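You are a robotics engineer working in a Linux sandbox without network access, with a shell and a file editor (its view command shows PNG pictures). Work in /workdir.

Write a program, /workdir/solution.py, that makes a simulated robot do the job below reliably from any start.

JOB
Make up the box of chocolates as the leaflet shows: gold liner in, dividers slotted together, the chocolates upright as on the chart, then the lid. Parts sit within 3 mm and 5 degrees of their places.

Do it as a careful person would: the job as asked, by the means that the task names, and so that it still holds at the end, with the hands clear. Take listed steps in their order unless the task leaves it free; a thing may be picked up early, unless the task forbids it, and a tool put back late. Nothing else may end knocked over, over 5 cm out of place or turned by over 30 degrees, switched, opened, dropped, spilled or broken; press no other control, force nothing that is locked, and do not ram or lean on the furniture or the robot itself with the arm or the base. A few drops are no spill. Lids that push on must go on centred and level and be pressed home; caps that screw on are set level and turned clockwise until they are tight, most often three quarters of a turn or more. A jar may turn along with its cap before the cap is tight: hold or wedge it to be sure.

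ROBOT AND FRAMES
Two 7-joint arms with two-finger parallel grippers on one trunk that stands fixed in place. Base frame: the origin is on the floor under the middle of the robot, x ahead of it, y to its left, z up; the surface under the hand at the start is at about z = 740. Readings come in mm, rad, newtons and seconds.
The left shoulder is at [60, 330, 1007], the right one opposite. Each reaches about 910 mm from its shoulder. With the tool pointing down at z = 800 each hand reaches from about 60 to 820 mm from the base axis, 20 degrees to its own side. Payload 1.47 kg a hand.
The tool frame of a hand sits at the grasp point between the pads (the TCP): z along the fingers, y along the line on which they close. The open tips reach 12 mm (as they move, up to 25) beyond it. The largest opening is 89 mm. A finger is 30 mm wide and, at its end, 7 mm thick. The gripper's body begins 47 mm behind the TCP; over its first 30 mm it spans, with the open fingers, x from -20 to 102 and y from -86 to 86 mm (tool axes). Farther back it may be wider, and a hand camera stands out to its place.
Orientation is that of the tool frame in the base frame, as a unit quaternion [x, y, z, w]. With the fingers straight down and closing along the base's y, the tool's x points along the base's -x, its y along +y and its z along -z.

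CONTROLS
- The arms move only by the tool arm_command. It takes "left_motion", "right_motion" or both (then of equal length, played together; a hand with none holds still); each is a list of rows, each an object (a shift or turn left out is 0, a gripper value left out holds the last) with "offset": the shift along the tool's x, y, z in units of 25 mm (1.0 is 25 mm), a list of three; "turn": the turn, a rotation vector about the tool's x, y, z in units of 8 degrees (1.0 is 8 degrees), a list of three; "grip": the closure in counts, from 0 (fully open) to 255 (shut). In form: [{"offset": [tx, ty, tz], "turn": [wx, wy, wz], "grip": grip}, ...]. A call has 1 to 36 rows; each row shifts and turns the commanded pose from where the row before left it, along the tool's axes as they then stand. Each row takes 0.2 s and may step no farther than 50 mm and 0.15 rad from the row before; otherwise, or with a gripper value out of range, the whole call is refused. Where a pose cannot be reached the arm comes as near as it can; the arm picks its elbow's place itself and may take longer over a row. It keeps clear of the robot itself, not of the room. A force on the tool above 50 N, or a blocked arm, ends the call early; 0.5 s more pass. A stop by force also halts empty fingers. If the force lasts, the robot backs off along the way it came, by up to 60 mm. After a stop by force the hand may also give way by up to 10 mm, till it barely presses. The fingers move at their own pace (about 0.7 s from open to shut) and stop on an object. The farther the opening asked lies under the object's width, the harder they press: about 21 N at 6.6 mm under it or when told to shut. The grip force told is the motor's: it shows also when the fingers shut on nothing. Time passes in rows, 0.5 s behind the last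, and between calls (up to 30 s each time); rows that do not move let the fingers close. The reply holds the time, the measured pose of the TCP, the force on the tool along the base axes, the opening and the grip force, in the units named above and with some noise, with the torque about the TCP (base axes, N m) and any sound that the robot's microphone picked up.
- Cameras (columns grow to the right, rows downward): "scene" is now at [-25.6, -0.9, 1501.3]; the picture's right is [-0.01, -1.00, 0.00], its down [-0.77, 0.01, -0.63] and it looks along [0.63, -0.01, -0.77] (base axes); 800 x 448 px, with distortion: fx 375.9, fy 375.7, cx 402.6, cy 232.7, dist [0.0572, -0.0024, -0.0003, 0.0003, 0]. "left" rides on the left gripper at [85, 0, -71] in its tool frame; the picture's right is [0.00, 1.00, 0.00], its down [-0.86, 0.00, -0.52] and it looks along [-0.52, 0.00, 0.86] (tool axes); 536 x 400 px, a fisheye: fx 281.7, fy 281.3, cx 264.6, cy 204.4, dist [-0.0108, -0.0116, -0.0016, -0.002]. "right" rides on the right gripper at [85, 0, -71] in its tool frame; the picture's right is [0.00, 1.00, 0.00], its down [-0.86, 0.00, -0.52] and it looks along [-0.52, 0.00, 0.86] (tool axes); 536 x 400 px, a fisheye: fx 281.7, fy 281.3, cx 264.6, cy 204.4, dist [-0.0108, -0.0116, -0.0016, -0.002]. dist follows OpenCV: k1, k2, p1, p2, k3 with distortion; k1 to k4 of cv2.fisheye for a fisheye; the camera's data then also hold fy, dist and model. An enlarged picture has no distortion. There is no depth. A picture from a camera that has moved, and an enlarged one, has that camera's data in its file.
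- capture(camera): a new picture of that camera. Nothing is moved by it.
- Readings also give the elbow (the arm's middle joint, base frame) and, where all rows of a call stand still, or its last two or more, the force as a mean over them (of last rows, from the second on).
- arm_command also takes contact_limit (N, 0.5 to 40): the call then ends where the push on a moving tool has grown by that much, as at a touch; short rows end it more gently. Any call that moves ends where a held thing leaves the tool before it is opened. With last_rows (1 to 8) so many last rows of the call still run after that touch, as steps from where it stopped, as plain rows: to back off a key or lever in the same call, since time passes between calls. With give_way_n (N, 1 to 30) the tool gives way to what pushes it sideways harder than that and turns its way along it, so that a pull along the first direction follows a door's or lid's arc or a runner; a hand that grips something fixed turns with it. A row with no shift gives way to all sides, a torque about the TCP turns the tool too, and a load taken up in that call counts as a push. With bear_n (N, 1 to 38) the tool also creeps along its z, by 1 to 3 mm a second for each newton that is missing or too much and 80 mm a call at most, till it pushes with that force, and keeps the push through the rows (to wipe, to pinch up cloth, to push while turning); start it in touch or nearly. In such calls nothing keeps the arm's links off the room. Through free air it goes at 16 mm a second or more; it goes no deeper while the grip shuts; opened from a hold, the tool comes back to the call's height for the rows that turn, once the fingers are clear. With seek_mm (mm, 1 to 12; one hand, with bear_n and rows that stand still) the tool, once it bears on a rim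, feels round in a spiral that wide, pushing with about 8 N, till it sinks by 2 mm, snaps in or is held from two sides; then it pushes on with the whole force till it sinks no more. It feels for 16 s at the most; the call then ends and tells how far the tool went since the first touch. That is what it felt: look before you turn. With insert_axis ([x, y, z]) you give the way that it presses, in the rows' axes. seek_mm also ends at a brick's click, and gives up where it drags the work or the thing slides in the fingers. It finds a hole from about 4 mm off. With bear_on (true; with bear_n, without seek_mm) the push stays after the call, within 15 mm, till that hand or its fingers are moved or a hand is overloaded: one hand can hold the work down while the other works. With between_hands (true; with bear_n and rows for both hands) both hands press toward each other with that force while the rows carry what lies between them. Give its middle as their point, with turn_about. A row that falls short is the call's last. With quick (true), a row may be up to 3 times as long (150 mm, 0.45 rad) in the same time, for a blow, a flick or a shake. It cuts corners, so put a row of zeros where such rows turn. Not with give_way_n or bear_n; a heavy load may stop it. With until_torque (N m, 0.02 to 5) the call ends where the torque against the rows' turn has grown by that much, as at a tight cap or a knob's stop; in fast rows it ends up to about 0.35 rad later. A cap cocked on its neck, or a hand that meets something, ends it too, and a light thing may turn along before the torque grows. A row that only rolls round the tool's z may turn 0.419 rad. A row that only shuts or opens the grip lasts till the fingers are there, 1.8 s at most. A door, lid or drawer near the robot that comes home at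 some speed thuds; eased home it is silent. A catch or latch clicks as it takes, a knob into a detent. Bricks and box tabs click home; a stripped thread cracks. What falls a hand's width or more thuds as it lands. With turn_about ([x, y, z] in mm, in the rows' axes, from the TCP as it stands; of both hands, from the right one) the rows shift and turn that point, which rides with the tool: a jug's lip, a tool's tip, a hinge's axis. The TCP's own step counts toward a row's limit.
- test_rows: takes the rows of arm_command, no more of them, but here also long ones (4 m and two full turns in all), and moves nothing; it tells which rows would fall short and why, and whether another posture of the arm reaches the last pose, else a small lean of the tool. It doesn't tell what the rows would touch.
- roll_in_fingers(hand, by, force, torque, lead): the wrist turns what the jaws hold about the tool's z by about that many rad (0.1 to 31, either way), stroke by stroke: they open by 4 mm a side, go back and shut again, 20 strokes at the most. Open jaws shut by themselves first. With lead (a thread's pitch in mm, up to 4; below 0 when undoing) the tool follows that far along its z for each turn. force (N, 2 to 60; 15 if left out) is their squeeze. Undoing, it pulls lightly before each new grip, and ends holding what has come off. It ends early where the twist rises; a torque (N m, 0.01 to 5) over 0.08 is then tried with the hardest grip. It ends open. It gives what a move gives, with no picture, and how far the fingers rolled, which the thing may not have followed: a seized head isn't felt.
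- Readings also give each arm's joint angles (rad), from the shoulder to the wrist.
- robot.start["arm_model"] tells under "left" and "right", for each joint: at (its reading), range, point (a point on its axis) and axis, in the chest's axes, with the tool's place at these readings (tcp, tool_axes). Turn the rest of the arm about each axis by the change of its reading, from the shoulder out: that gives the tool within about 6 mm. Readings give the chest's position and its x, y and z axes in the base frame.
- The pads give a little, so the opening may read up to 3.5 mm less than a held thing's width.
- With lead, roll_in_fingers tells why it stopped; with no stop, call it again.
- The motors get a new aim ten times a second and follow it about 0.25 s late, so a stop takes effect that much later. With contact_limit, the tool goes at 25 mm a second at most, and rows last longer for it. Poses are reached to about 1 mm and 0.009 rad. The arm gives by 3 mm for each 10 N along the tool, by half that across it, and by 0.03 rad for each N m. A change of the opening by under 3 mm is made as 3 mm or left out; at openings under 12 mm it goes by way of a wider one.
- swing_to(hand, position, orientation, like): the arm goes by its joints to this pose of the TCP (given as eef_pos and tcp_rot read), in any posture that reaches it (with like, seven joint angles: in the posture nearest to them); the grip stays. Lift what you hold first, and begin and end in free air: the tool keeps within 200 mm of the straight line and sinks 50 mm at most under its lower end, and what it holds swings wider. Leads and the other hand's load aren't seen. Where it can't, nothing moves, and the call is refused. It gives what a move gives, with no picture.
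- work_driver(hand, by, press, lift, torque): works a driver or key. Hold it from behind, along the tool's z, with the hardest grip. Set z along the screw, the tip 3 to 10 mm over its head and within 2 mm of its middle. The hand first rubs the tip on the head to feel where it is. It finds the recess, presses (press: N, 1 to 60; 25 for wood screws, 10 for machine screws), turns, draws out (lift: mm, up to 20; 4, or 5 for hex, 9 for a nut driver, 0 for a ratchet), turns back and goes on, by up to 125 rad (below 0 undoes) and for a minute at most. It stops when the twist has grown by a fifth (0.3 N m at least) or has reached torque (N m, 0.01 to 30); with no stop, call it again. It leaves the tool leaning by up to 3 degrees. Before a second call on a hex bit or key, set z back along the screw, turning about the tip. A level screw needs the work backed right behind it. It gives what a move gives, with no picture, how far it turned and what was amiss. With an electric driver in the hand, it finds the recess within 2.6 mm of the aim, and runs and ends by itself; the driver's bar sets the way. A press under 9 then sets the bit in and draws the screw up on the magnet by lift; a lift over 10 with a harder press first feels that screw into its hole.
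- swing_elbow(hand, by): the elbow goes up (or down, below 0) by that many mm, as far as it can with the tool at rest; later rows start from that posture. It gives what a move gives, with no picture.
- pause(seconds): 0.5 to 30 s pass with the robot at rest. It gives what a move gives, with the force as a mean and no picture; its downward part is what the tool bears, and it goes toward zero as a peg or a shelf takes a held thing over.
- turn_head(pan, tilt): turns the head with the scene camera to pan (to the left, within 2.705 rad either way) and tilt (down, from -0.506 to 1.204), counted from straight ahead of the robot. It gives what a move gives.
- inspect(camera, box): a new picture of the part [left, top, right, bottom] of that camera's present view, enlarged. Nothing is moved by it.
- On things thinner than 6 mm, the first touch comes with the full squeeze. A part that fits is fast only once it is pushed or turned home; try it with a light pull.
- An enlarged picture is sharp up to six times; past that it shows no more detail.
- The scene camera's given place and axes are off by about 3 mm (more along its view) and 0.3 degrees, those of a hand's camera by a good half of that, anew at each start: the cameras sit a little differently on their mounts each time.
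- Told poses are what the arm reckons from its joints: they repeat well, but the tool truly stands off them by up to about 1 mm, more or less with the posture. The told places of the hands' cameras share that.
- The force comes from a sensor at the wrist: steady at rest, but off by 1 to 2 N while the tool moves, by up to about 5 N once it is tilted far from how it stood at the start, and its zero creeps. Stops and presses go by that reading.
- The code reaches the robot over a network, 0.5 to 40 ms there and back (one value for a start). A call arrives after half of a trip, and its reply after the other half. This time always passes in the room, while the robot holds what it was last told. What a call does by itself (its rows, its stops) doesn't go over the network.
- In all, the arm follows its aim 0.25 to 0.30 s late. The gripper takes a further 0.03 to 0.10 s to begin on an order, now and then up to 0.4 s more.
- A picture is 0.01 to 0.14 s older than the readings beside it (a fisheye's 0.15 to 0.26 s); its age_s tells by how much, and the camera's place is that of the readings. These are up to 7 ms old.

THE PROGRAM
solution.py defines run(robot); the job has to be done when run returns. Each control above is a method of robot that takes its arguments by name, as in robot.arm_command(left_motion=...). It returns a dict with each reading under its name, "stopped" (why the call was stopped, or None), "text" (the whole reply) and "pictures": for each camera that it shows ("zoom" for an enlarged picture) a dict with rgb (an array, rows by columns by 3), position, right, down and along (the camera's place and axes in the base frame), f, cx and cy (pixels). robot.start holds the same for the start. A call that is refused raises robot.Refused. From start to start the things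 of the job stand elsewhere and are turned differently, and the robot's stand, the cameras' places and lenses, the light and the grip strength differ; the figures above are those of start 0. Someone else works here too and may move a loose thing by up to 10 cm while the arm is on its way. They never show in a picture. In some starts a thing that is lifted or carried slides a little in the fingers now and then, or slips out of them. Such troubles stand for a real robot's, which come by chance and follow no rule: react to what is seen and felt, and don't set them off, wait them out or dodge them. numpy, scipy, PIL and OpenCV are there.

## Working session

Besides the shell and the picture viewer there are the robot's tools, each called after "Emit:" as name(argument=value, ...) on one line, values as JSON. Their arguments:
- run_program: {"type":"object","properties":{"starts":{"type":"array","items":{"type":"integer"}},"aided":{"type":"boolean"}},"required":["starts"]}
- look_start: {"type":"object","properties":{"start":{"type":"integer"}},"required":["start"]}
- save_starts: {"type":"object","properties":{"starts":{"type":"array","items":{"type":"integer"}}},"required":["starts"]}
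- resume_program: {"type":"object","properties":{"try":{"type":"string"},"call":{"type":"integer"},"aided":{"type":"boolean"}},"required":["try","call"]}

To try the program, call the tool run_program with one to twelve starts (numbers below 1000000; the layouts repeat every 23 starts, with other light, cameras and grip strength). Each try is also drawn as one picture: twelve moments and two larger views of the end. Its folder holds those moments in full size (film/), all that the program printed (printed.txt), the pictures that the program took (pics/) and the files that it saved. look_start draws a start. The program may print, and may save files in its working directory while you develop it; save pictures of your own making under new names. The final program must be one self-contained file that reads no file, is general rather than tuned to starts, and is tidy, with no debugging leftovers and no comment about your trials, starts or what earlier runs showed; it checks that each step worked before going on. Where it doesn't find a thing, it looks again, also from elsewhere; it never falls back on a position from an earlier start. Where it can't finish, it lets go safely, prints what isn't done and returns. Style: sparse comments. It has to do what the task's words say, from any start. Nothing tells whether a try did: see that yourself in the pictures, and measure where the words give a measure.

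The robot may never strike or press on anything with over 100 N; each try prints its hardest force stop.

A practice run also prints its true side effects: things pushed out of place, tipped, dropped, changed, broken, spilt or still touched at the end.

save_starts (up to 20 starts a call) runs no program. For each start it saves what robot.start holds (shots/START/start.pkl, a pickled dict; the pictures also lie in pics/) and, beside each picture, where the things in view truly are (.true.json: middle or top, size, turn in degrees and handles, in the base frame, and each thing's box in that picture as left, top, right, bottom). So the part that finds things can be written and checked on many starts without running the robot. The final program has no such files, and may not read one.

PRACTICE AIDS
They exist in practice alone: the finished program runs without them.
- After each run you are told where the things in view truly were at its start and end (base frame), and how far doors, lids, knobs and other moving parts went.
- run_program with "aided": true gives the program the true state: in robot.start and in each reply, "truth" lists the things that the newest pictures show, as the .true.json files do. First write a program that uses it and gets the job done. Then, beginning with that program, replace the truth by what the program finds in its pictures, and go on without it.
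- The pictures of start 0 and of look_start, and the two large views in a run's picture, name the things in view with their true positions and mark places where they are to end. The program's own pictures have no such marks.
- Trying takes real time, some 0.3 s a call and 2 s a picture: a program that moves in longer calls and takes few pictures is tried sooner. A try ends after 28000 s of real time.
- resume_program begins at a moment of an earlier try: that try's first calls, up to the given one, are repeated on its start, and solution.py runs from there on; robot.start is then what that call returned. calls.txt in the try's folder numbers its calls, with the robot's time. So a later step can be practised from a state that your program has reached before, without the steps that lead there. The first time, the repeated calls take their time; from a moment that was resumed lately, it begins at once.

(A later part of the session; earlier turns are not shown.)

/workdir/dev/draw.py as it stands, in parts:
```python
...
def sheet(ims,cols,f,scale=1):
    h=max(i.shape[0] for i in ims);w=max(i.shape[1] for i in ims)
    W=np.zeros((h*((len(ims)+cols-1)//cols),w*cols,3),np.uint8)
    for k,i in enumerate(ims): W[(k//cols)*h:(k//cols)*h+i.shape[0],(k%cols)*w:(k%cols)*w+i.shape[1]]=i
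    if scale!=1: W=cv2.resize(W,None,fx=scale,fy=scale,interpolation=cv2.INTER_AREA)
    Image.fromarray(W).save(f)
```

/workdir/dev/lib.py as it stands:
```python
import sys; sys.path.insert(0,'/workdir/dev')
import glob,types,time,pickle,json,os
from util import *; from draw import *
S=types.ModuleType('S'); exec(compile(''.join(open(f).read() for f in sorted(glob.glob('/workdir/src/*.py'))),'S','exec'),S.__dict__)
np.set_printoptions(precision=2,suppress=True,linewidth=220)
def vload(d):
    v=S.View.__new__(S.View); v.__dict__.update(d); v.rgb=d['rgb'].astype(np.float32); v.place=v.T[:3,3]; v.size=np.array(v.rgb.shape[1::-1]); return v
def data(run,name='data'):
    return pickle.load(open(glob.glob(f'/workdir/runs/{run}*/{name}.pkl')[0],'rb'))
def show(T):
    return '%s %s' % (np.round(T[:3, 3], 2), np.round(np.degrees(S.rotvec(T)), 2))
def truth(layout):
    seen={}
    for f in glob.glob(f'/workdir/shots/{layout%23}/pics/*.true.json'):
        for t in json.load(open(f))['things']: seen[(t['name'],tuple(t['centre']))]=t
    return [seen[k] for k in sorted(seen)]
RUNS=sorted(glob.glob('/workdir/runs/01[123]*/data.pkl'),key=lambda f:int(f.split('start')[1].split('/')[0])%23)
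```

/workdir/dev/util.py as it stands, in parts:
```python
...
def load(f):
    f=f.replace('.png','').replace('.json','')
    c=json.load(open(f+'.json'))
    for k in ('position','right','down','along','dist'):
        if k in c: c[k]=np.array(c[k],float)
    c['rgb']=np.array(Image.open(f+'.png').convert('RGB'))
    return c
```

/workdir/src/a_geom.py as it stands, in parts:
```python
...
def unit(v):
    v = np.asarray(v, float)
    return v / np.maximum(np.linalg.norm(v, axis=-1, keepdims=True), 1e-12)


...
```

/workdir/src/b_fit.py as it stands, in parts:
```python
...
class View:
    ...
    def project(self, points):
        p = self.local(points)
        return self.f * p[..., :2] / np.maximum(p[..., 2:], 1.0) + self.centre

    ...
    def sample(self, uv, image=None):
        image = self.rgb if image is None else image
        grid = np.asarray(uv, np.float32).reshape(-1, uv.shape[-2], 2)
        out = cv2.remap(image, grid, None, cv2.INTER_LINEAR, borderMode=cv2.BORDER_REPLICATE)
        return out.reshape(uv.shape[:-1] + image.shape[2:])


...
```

```bash
cd /workdir && cat dev/a25.py dev/a15.py dev/a11.py dev/a17.py dev/e8.py dev/draw.py dev/util.py; ls runs; python3 dev/tt.py 0
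```

```text
from a15 import *
allc=[x for f in sorted(glob.glob('/workdir/runs/014*/chocs.pkl')) for x in pickle.load(open(f,'rb'))]
def test(which=slice(0,2),verbose=False,**kw):
    S.__dict__.update(kw); rng=np.random.default_rng(0); res=[]; ims=[]
    for k,(t,vs) in enumerate(allc):
        c=np.array(t['centre'],float); vs=list(map(vload,vs))[which]
        f=S.fit_chocolate(vs,c+rng.normal(size=3)*[2.5,2.5,2],[3,3,3])
        e=f.centre-c; dt=np.degrees(f.tilt)-t['tilt']; res.append([*e,dt,f.quality])
        if verbose and (abs(dt)>7 or np.linalg.norm(e)>2.5): print(k,t['name'],t['tilt'],f.kind,e,round(dt,1),round(f.quality,2)); ims+=[drawc(v,f) for v in vs]
    res=np.array(res); print(kw,'med',np.median(res,0),'mad',np.median(abs(res-np.median(res,0)),0),'tilt90',np.percentile(abs(res[:,3]),[80,90,96]).round(1),flush=True)
    if ims: sheet(ims[:32],8,'m1.png')
if __name__=='__main__':
    test(verbose=True)
    test(WD=1.0); test(WD=.6,PRE=2.2,FAINT=.025); test(PRE=1.6,FAINT=.015); test(FAINT=.03,WR=.8)
from lib import *
def drawc(v,c,px=.2,n=220,centre=None):
    centre=c.centre if centre is None else centre
    w=S.unit(centre-v.place); e1=S.unit(np.cross(v.T[:3,1],w)); e2=np.cross(w,e1); g=(np.arange(n)-(n-1)/2)*px
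    im=v.sample(v.project(centre+g[None,:,None]*e1+g[:,None,None]*e2)).clip(0,255).astype(np.uint8).copy(); D=np.linalg.norm(centre-v.place)
    u=S.unit(np.cross(c.axis,[.31,.57,.76])); t=np.linspace(0,6.28,40)[:,None]; o=np.cos(t)*u+np.sin(t)*np.cross(c.axis,u)
    for (r,z),col in zip(S.PROFILE[[0,1,6,9]],[(0,0,255),(0,255,255),(0,255,0),(0,255,0)]):
        p=c.centre+r*o+z*c.axis-v.place; q=np.c_[p@e1,p@e2]/(p@w)[:,None]*D/px+(n-1)/2
        for x,y in q.round().astype(int):
            if 0<=x<n and 0<=y<n: im[y,x]=col
    return im
if __name__=='__main__':
    allc=[x for f in sorted(glob.glob('/workdir/runs/014*/chocs.pkl')) for x in pickle.load(open(f,'rb'))]
    rng=np.random.default_rng(0); ims=[];res=[];t0=time.time()
    for k,(t,vs) in enumerate(allc):
        c=np.array(t['centre'],float); vs=list(map(vload,vs))
        f=S.fit_chocolate(vs,c+rng.normal(size=3)*[2.5,2.5,3],[3,3,4])
        e=f.centre-c; dt=np.degrees(f.tilt)-t['tilt']; res.append([*e,dt,f.quality,f.edge,f.colour.max()])
        bad=abs(dt)>7 or np.linalg.norm(e)>2 or not t['name'].startswith(str(f.kind))
        if bad: print(k,t['name'],t['tilt'],f.kind,e,round(dt,1),round(f.quality,2),round(f.edge,2),f.colour)
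        if bad or k%12==0: ims+=[drawc(v,f) for v in vs]
    res=np.array(res); print((time.time()-t0)/len(allc),'med',np.median(res,0),'mad',np.median(abs(res-np.median(res,0)),0),'q',np.sort(res[:,4])[:6])
    sheet(ims[:32],8,'m1.png')
from lib import *
def ortho(tiles,z=756,k=2.):
    xs=np.arange(1050,250,-k);ys=np.arange(640,-620,-k)
    P=np.stack(np.broadcast_arrays(xs[:,None],ys[None],z),-1)
    out=np.zeros(P.shape,np.float32);best=np.zeros(P.shape[:2])
    for v in tiles:
        uv=v.project(P); m=np.minimum(uv,v.size-1-uv).min(-1); kk=m>best
        out[kk]=v.sample(uv,cv2.GaussianBlur(v.rgb,(0,0),1.))[kk]; best=np.maximum(best,m)
    return out
RUNS=sorted(glob.glob('/workdir/runs/01[123]*/data.pkl'),key=lambda f:int(f.split('start')[1].split('/')[0])%23)
if __name__=='__main__':
    ims=[ortho([vload(t) for t in pickle.load(open(f,'rb'))['tiles']]).astype(np.uint8) for f in RUNS]
    for i,im in enumerate(ims): cv2.putText(im,str(i),(5,25),0,1,(0,255,255),2)
    sheet(ims[:12],3,'m1.png'); sheet(ims[12:],3,'m2.png')
from a2 import *
def plane(v,o,ex,ey,nx,ny,k):
    gx=np.arange(-nx,nx,1/k);gy=np.arange(-ny,ny,1/k)
    im=v.sample(v.project(o+gx[None,:,None]*ex+gy[:,None,None]*ey)).clip(0,255).astype(np.uint8).copy()
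    for t in range(-nx,nx+1,5):
        cv2.line(im,(int((t+nx)*k),0),(int((t+nx)*k),12 if t%10==0 else 6),(0,255,255)); 
    for t in range(-ny,ny+1,5):
        cv2.line(im,(0,int((t+ny)*k)),(12 if t%10==0 else 6,int((t+ny)*k)),(0,255,255)); 
    cv2.line(im,(int(nx*k),0),(int(nx*k),2000),(0,255,0));cv2.line(im,(0,int(ny*k)),(2000,int(ny*k)),(0,255,0))
    return im
if __name__=='__main__':
    T60=S.pose([812.05,-379.91,750.88],np.radians([0.14,0.01,3.77])); T63=S.pose([813.01,-381.49,749.94],np.radians([-0.25,-0.06,3.92]));T56=S.pose([812.02,-382.45,750.11],np.radians([-0.21,0.04,3.9]))
    ims=[]
    ims.append(plane(V(63),S.apply(T63,[0,0,20.7]),T63[:3,0],T63[:3,1],50,30,8))
    ims.append(plane(V(63),S.apply(T63,[0,0,20.7+16]),T63[:3,0],T63[:3,1],50,30,8))
    ims.append(plane(V(56),S.apply(T56,[0,0,20.7+16]),T56[:3,0],T56[:3,1],50,30,8))
    ims.append(plane(V(60),S.apply(T60,[0,6.5,20.7]),T60[:3,0],-T60[:3,2],50,30,8))
    sheet(ims,2,'m1.png')
def run(robot):
    sys.stdout = open('log.txt', 'w', buffering=1)
    arms = {h: Arm(robot, h) for h in HANDS}
    out = {}
    for h, a in arms.items():
        vs = []
        for w in (89, 30):
            a.grip(w)
            t = tip_reach(a.opening)
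            vs.append(vdump(a.look(apply(a.tool, corners((-18, -w/2-10, t-25), (18, w/2+10, t+2))))))
        out[h] = vs
        out[h + 'mount'] = a.mount
        print(a.go(tool_down([300, 520 * a.sign, 1000], a.sign * -2.0)), show(a.tool), a.reply[h + '_joint angles'], a.reply[h + '_elbow'])
    r = robot.turn_head(pan=0.03, tilt=0.9)
    cam = robot.capture(camera='scene')['pictures']['scene']
    tiles = []
    for x in ((270, 640), (600, 1040)):
        for y in ((170, 590), (-190, 230), (-550, -130)):
            uv = lens(cam, apply(inv(camera_pose(cam)), corners((x[0], y[0], 740), (x[1], y[1], 770))))
            lo, hi = np.maximum(uv.min(0), 0), np.minimum(uv.max(0), [799, 447])
            tiles.append(vdump(View(robot.inspect(camera='scene', box=[int(v) for v in (*lo, *hi)])['pictures']['zoom'])))
    out['tiles'] = tiles
    out['truth'] = robot.capture(camera='scene').get('truth')
    keep('data', out)
import numpy as np, cv2
from PIL import Image
def overlay(S, view, items, k=2, others=()):
    im=cv2.resize(view.rgb,None,fx=k,fy=k,interpolation=cv2.INTER_CUBIC).clip(0,255).astype(np.uint8).copy()
    for shape,T in items:
        if not len(shape.points):
            for b in shape.blocks:
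                c=view.project(S.apply(T,S.corners(*b)))*k+(k-1)/2
                for i in range(8):
                    for m in (1,2,4):
                        if not i&m: cv2.line(im,tuple(c[i].astype(int)),tuple(c[i|m].astype(int)),(0,255,0),1)
            continue
        P=S.apply(T,shape.points); ok=(shape.hit(T,view.place,P-view.place,-.12)>.999)&~view.hidden(P,1)
        for o,p,m in others: ok&=o.hit(p,view.place,P-view.place,m)>.999
        for u in (view.project(P)*k+(k-1)/2)[ok]:
            x,y=int(round(u[0])),int(round(u[1]))
            if 0<=x<im.shape[1] and 0<=y<im.shape[0]: im[y,x]=(0,255,255); im[y,min(x+1,im.shape[1]-1)]=(0,0,255)
    return im
def sheet(ims,cols,f,scale=1):
    h=max(i.shape[0] for i in ims);w=max(i.shape[1] for i in ims)
    W=np.zeros((h*((len(ims)+cols-1)//cols),w*cols,3),np.uint8)
    for k,i in enumerate(ims): W[(k//cols)*h:(k//cols)*h+i.shape[0],(k%cols)*w:(k%cols)*w+i.shape[1]]=i
    if scale!=1: W=cv2.resize(W,None,fx=scale,fy=scale,interpolation=cv2.INTER_AREA)
    Image.fromarray(W).save(f)
import json, numpy as np, cv2, glob
from PIL import Image
def load(f):
    f=f.replace('.png','').replace('.json','')
    c=json.load(open(f+'.json'))
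    for k in ('position','right','down','along','dist'):
        if k in c: c[k]=np.array(c[k],float)
    c['rgb']=np.array(Image.open(f+'.png').convert('RGB'))
    return c
002_start1
004_start0
005_start23
005_start24
005_start25
006_start3
007_start3
008_start3
009_start3
010_start3
011_start26
012_start27
012_start28
012_start29
012_start30
012_start31
012_start32
012_start33
012_start34
012_start35
012_start36
012_start37
013_start38
013_start39
013_start40
013_start41
013_start42
013_start43
013_start44
013_start45
013_start46
013_start47
013_start48
014_start49
014_start51
014_start55
014_start60
014_start64
014_start71
015_start7
016_start7
017_start7
018_start7
019_start12
020_start12
== start 0
  dark chocolate           [610.0, 375.0, 758.0] [27.0, 27.0, 21.0] yaw -90.0 tilt 0 [748.0, 769.0] 
  dark chocolate           [750.0, 384.0, 758.0] [27.0, 27.0, 21.0] yaw -42.0 tilt 0 [748.0, 769.0] 
  gold foil chocolate      [452.0, 161.0, 750.0] [27.0, 27.0, 21.0] yaw 92.0 tilt 0 [740.0, 761.0] 
  gold foil chocolate      [764.0, 14.0, 760.0] [27.0, 27.0, 21.0] yaw 50.0 tilt 0 [750.0, 771.0] 
  gold liner               [787.0, 230.0, 758.0] [170.0, 128.0, 21.0] yaw -90.0 tilt 0 [748.0, 769.0] 
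  green tea chocolate      [539.0, 163.0, 758.0] [27.0, 27.0, 21.0] yaw -77.0 tilt 0 [748.0, 769.0] 
  long divider             [670.0, -280.0, 762.0] [165.0, 2.0, 18.0] yaw -90.0 tilt 0 [753.0, 771.0] 
  long divider             [700.0, -280.0, 762.0] [165.0, 2.0, 18.0] yaw -90.0 tilt 0 [753.0, 771.0] 
  raspberry chocolate      [651.0, 54.0, 758.0] [27.0, 27.0, 21.0] yaw -113.0 tilt 0 [748.0, 769.0] 
  red box bottom           [499.0, 7.0, 753.0] [178.0, 136.0, 13.0] yaw 82.0 tilt 4 [740.0, 765.0] 
  short divider            [580.0, -280.0, 762.0] [123.0, 2.0, 18.0] yaw -90.0 tilt 0 [753.0, 771.0] 
  short divider            [610.0, -280.0, 762.0] [123.0, 2.0, 18.0] yaw -90.0 tilt 0 [753.0, 771.0] 
  short divider            [640.0, -280.0, 762.0] [123.0, 2.0, 18.0] yaw -90.0 tilt 0 [753.0, 771.0] 
  strawberry chocolate     [516.0, 341.0, 755.0] [27.0, 27.0, 21.0] yaw -76.0 tilt 28 [738.0, 772.0] 
  strawberry chocolate     [569.0, 318.0, 758.0] [27.0, 27.0, 21.0] yaw -116.0 tilt 0 [748.0, 769.0] 
  white chocolate          [516.0, 249.0, 755.0] [27.0, 27.0, 21.0] yaw 143.0 tilt 29 [736.0, 773.0] 
```

View /workdir/start0/pics/000_scene.png

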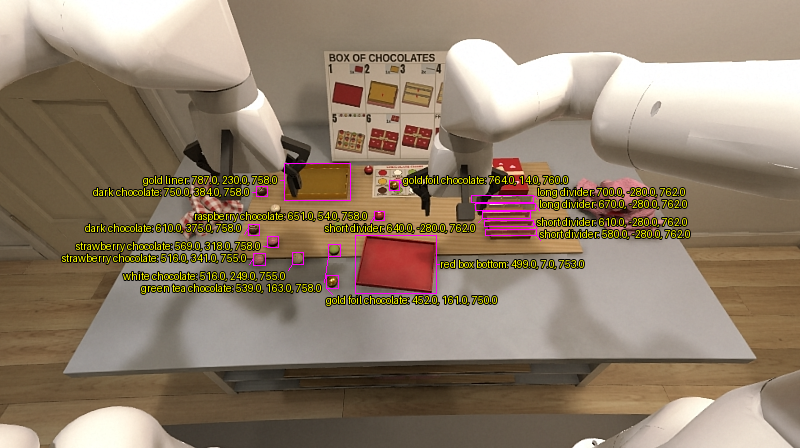

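```bash
cd /workdir/dev && python3 a11.py && ls -la m1.png m2.png
```

```text
-rw-r--r-- 1 agent agent 3432203 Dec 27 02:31 m1.png
-rw-r--r-- 1 agent agent 3295069 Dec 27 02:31 m2.png
```

View /workdir/dev/m1.png

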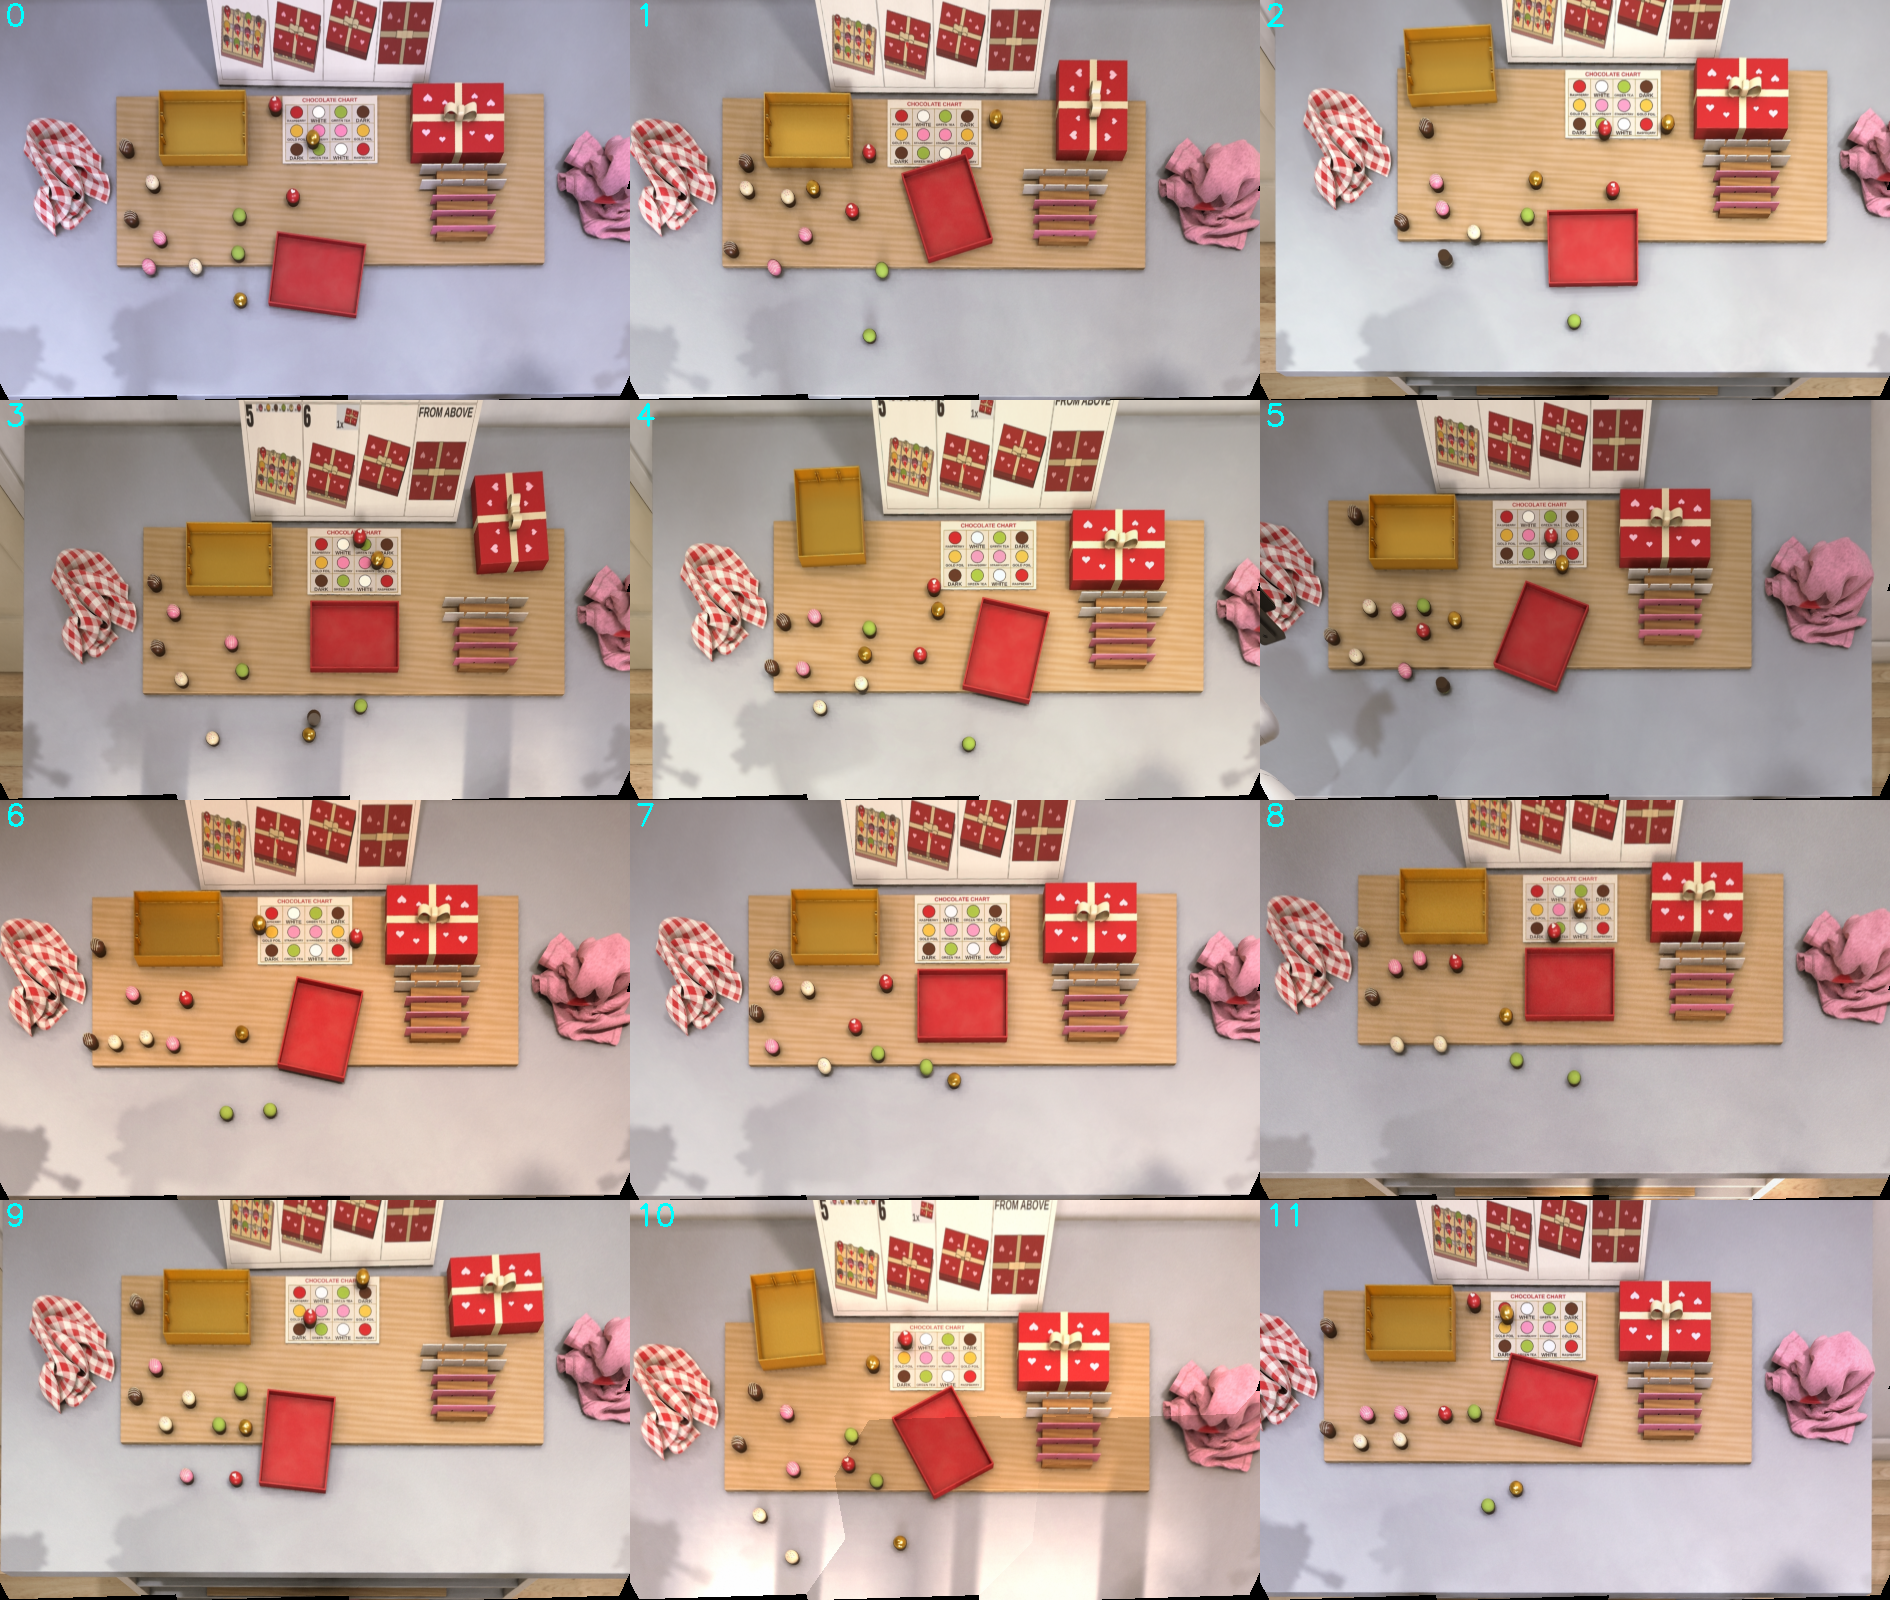

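View /workdir/dev/m2.png

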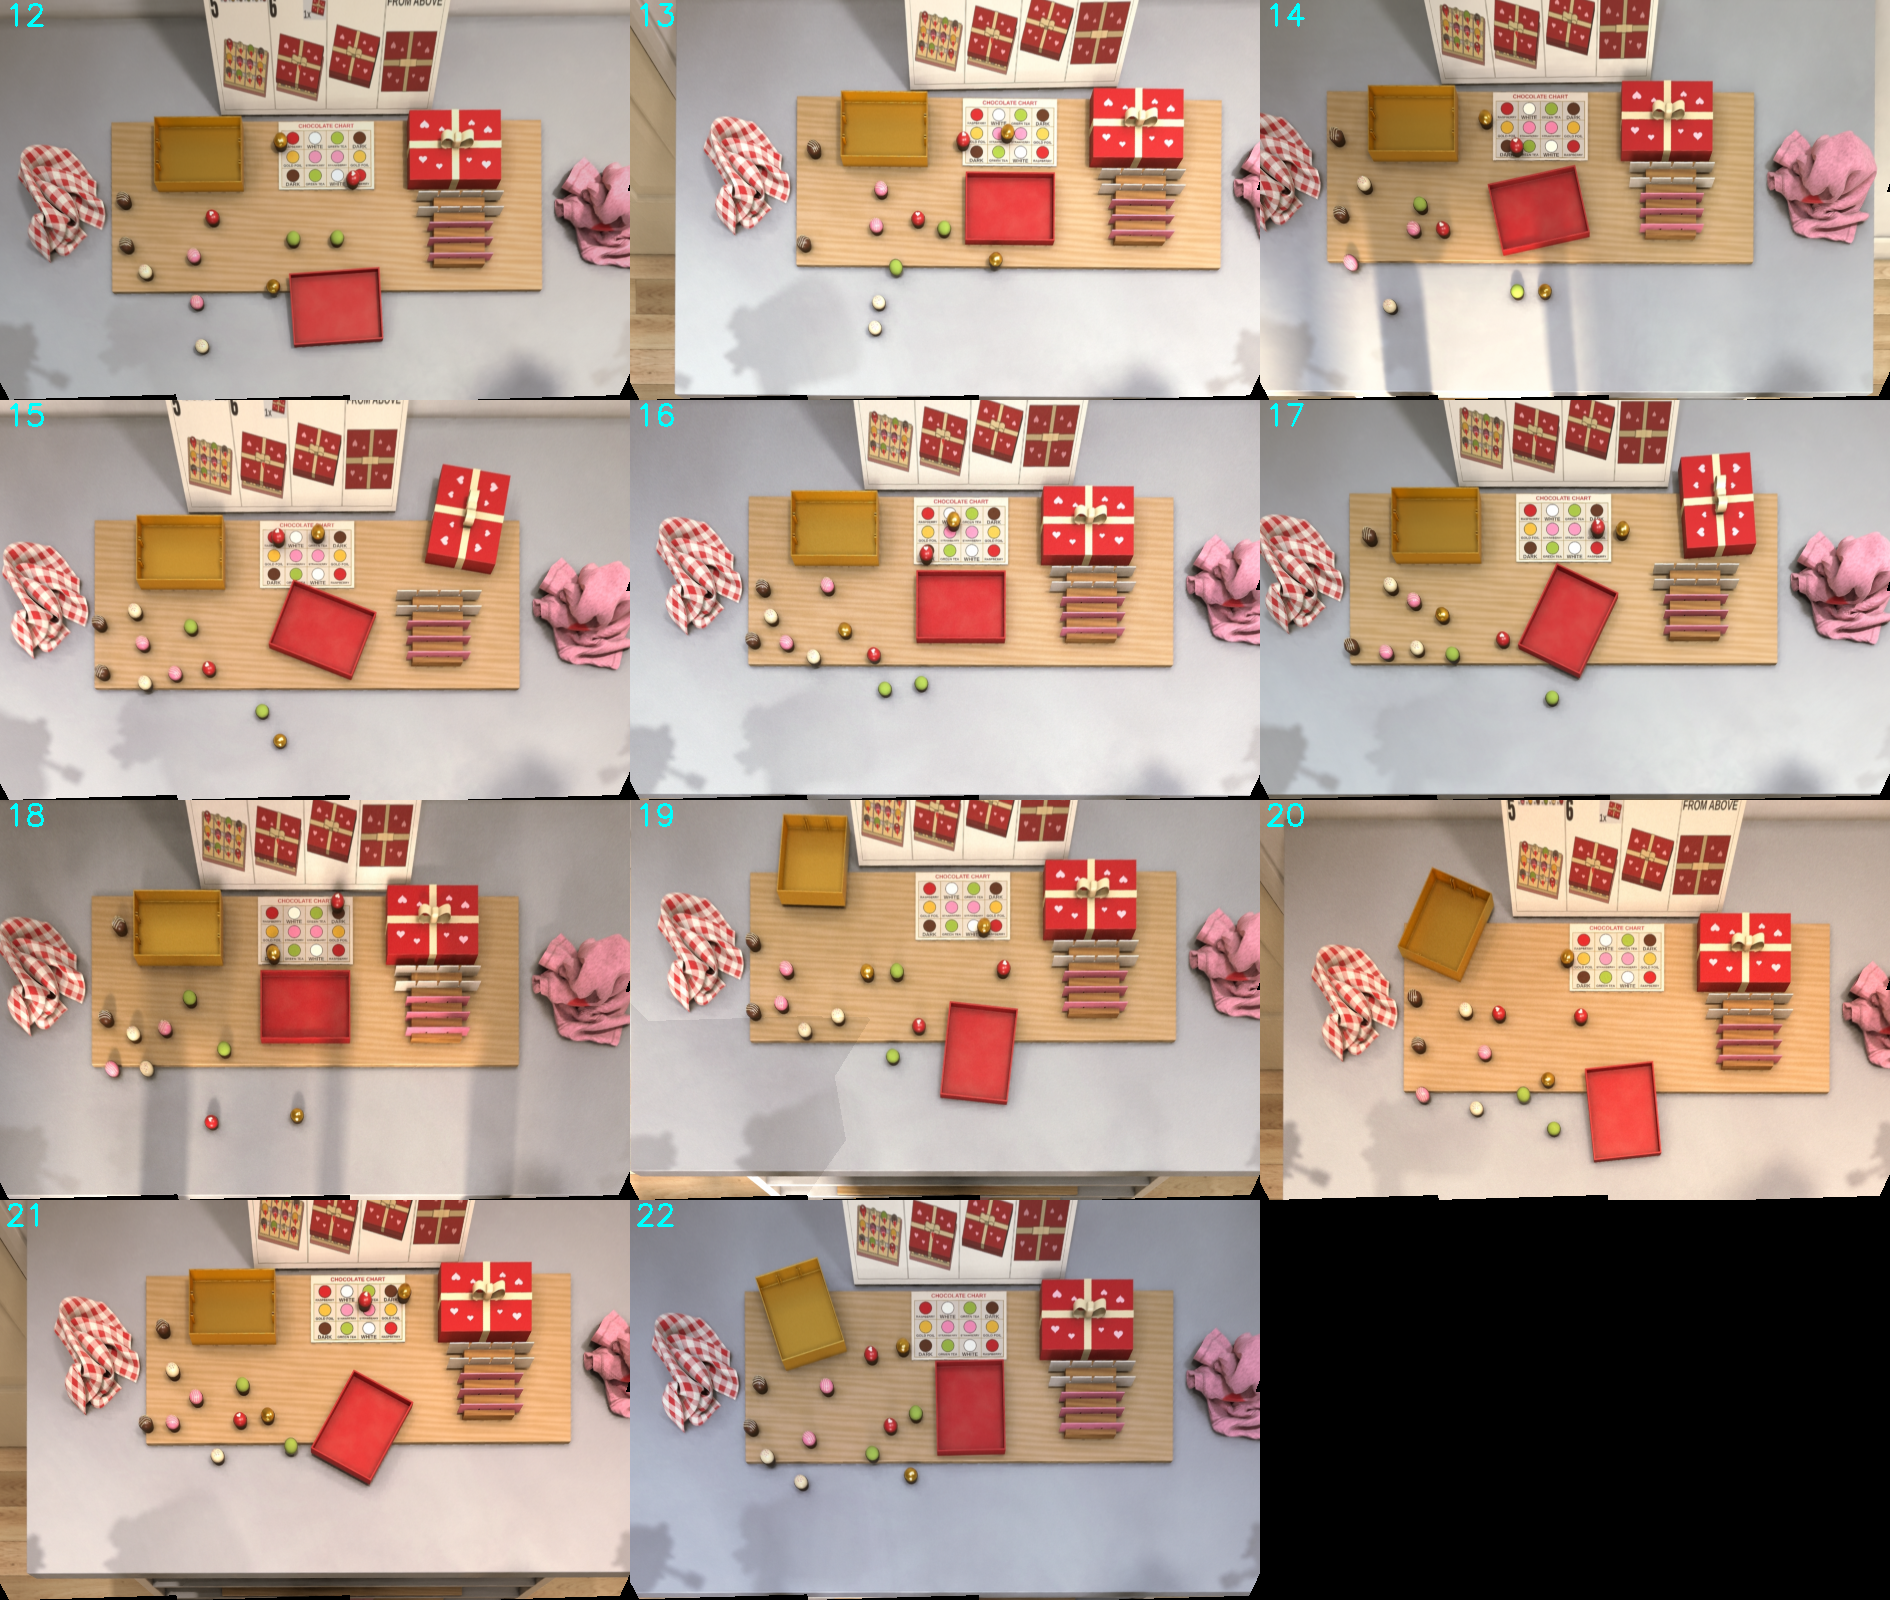

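```bash
cd /workdir/dev && cat > a26.py <<'EOF'
from a15 import *
allc=[x for f in sorted(glob.glob('/workdir/runs/014*/chocs.pkl')) for x in pickle.load(open(f,'rb'))]
def raw(v,centre,px=.25,n=150):
    w=S.unit(centre-v.place); e1=S.unit(np.cross(v.T[:3,1],w)); e2=np.cross(w,e1); g=(np.arange(n)-(n-1)/2)*px
    return v.sample(v.project(centre+g[None,:,None]*e1+g[:,None,None]*e2)).clip(0,255).astype(np.uint8).copy()
if __name__=='__main__':
    ims=[]
    for k,(t,vs) in enumerate(allc):
        for v in vs:
            v=vload(v); im=raw(v,np.array(t['centre'],float)); cv2.putText(im,f"{k} {t['tilt']}",(2,12),0,.45,(0,255,255),1); ims.append(im)
    print([ (np.round(v['T'][:3,3]-allc[0][0]['centre']),v['f'],v['rgb'].shape) for v in allc[0][1]])
    sheet(ims,12,'m1.png')
EOF
python3 a26.py
```

```text
[(array([ -1.,   0., 168.]), 1048.0, (536, 536, 3)), (array([ 82.,  21., 125.]), 1242.8, (536, 536, 3))]
```

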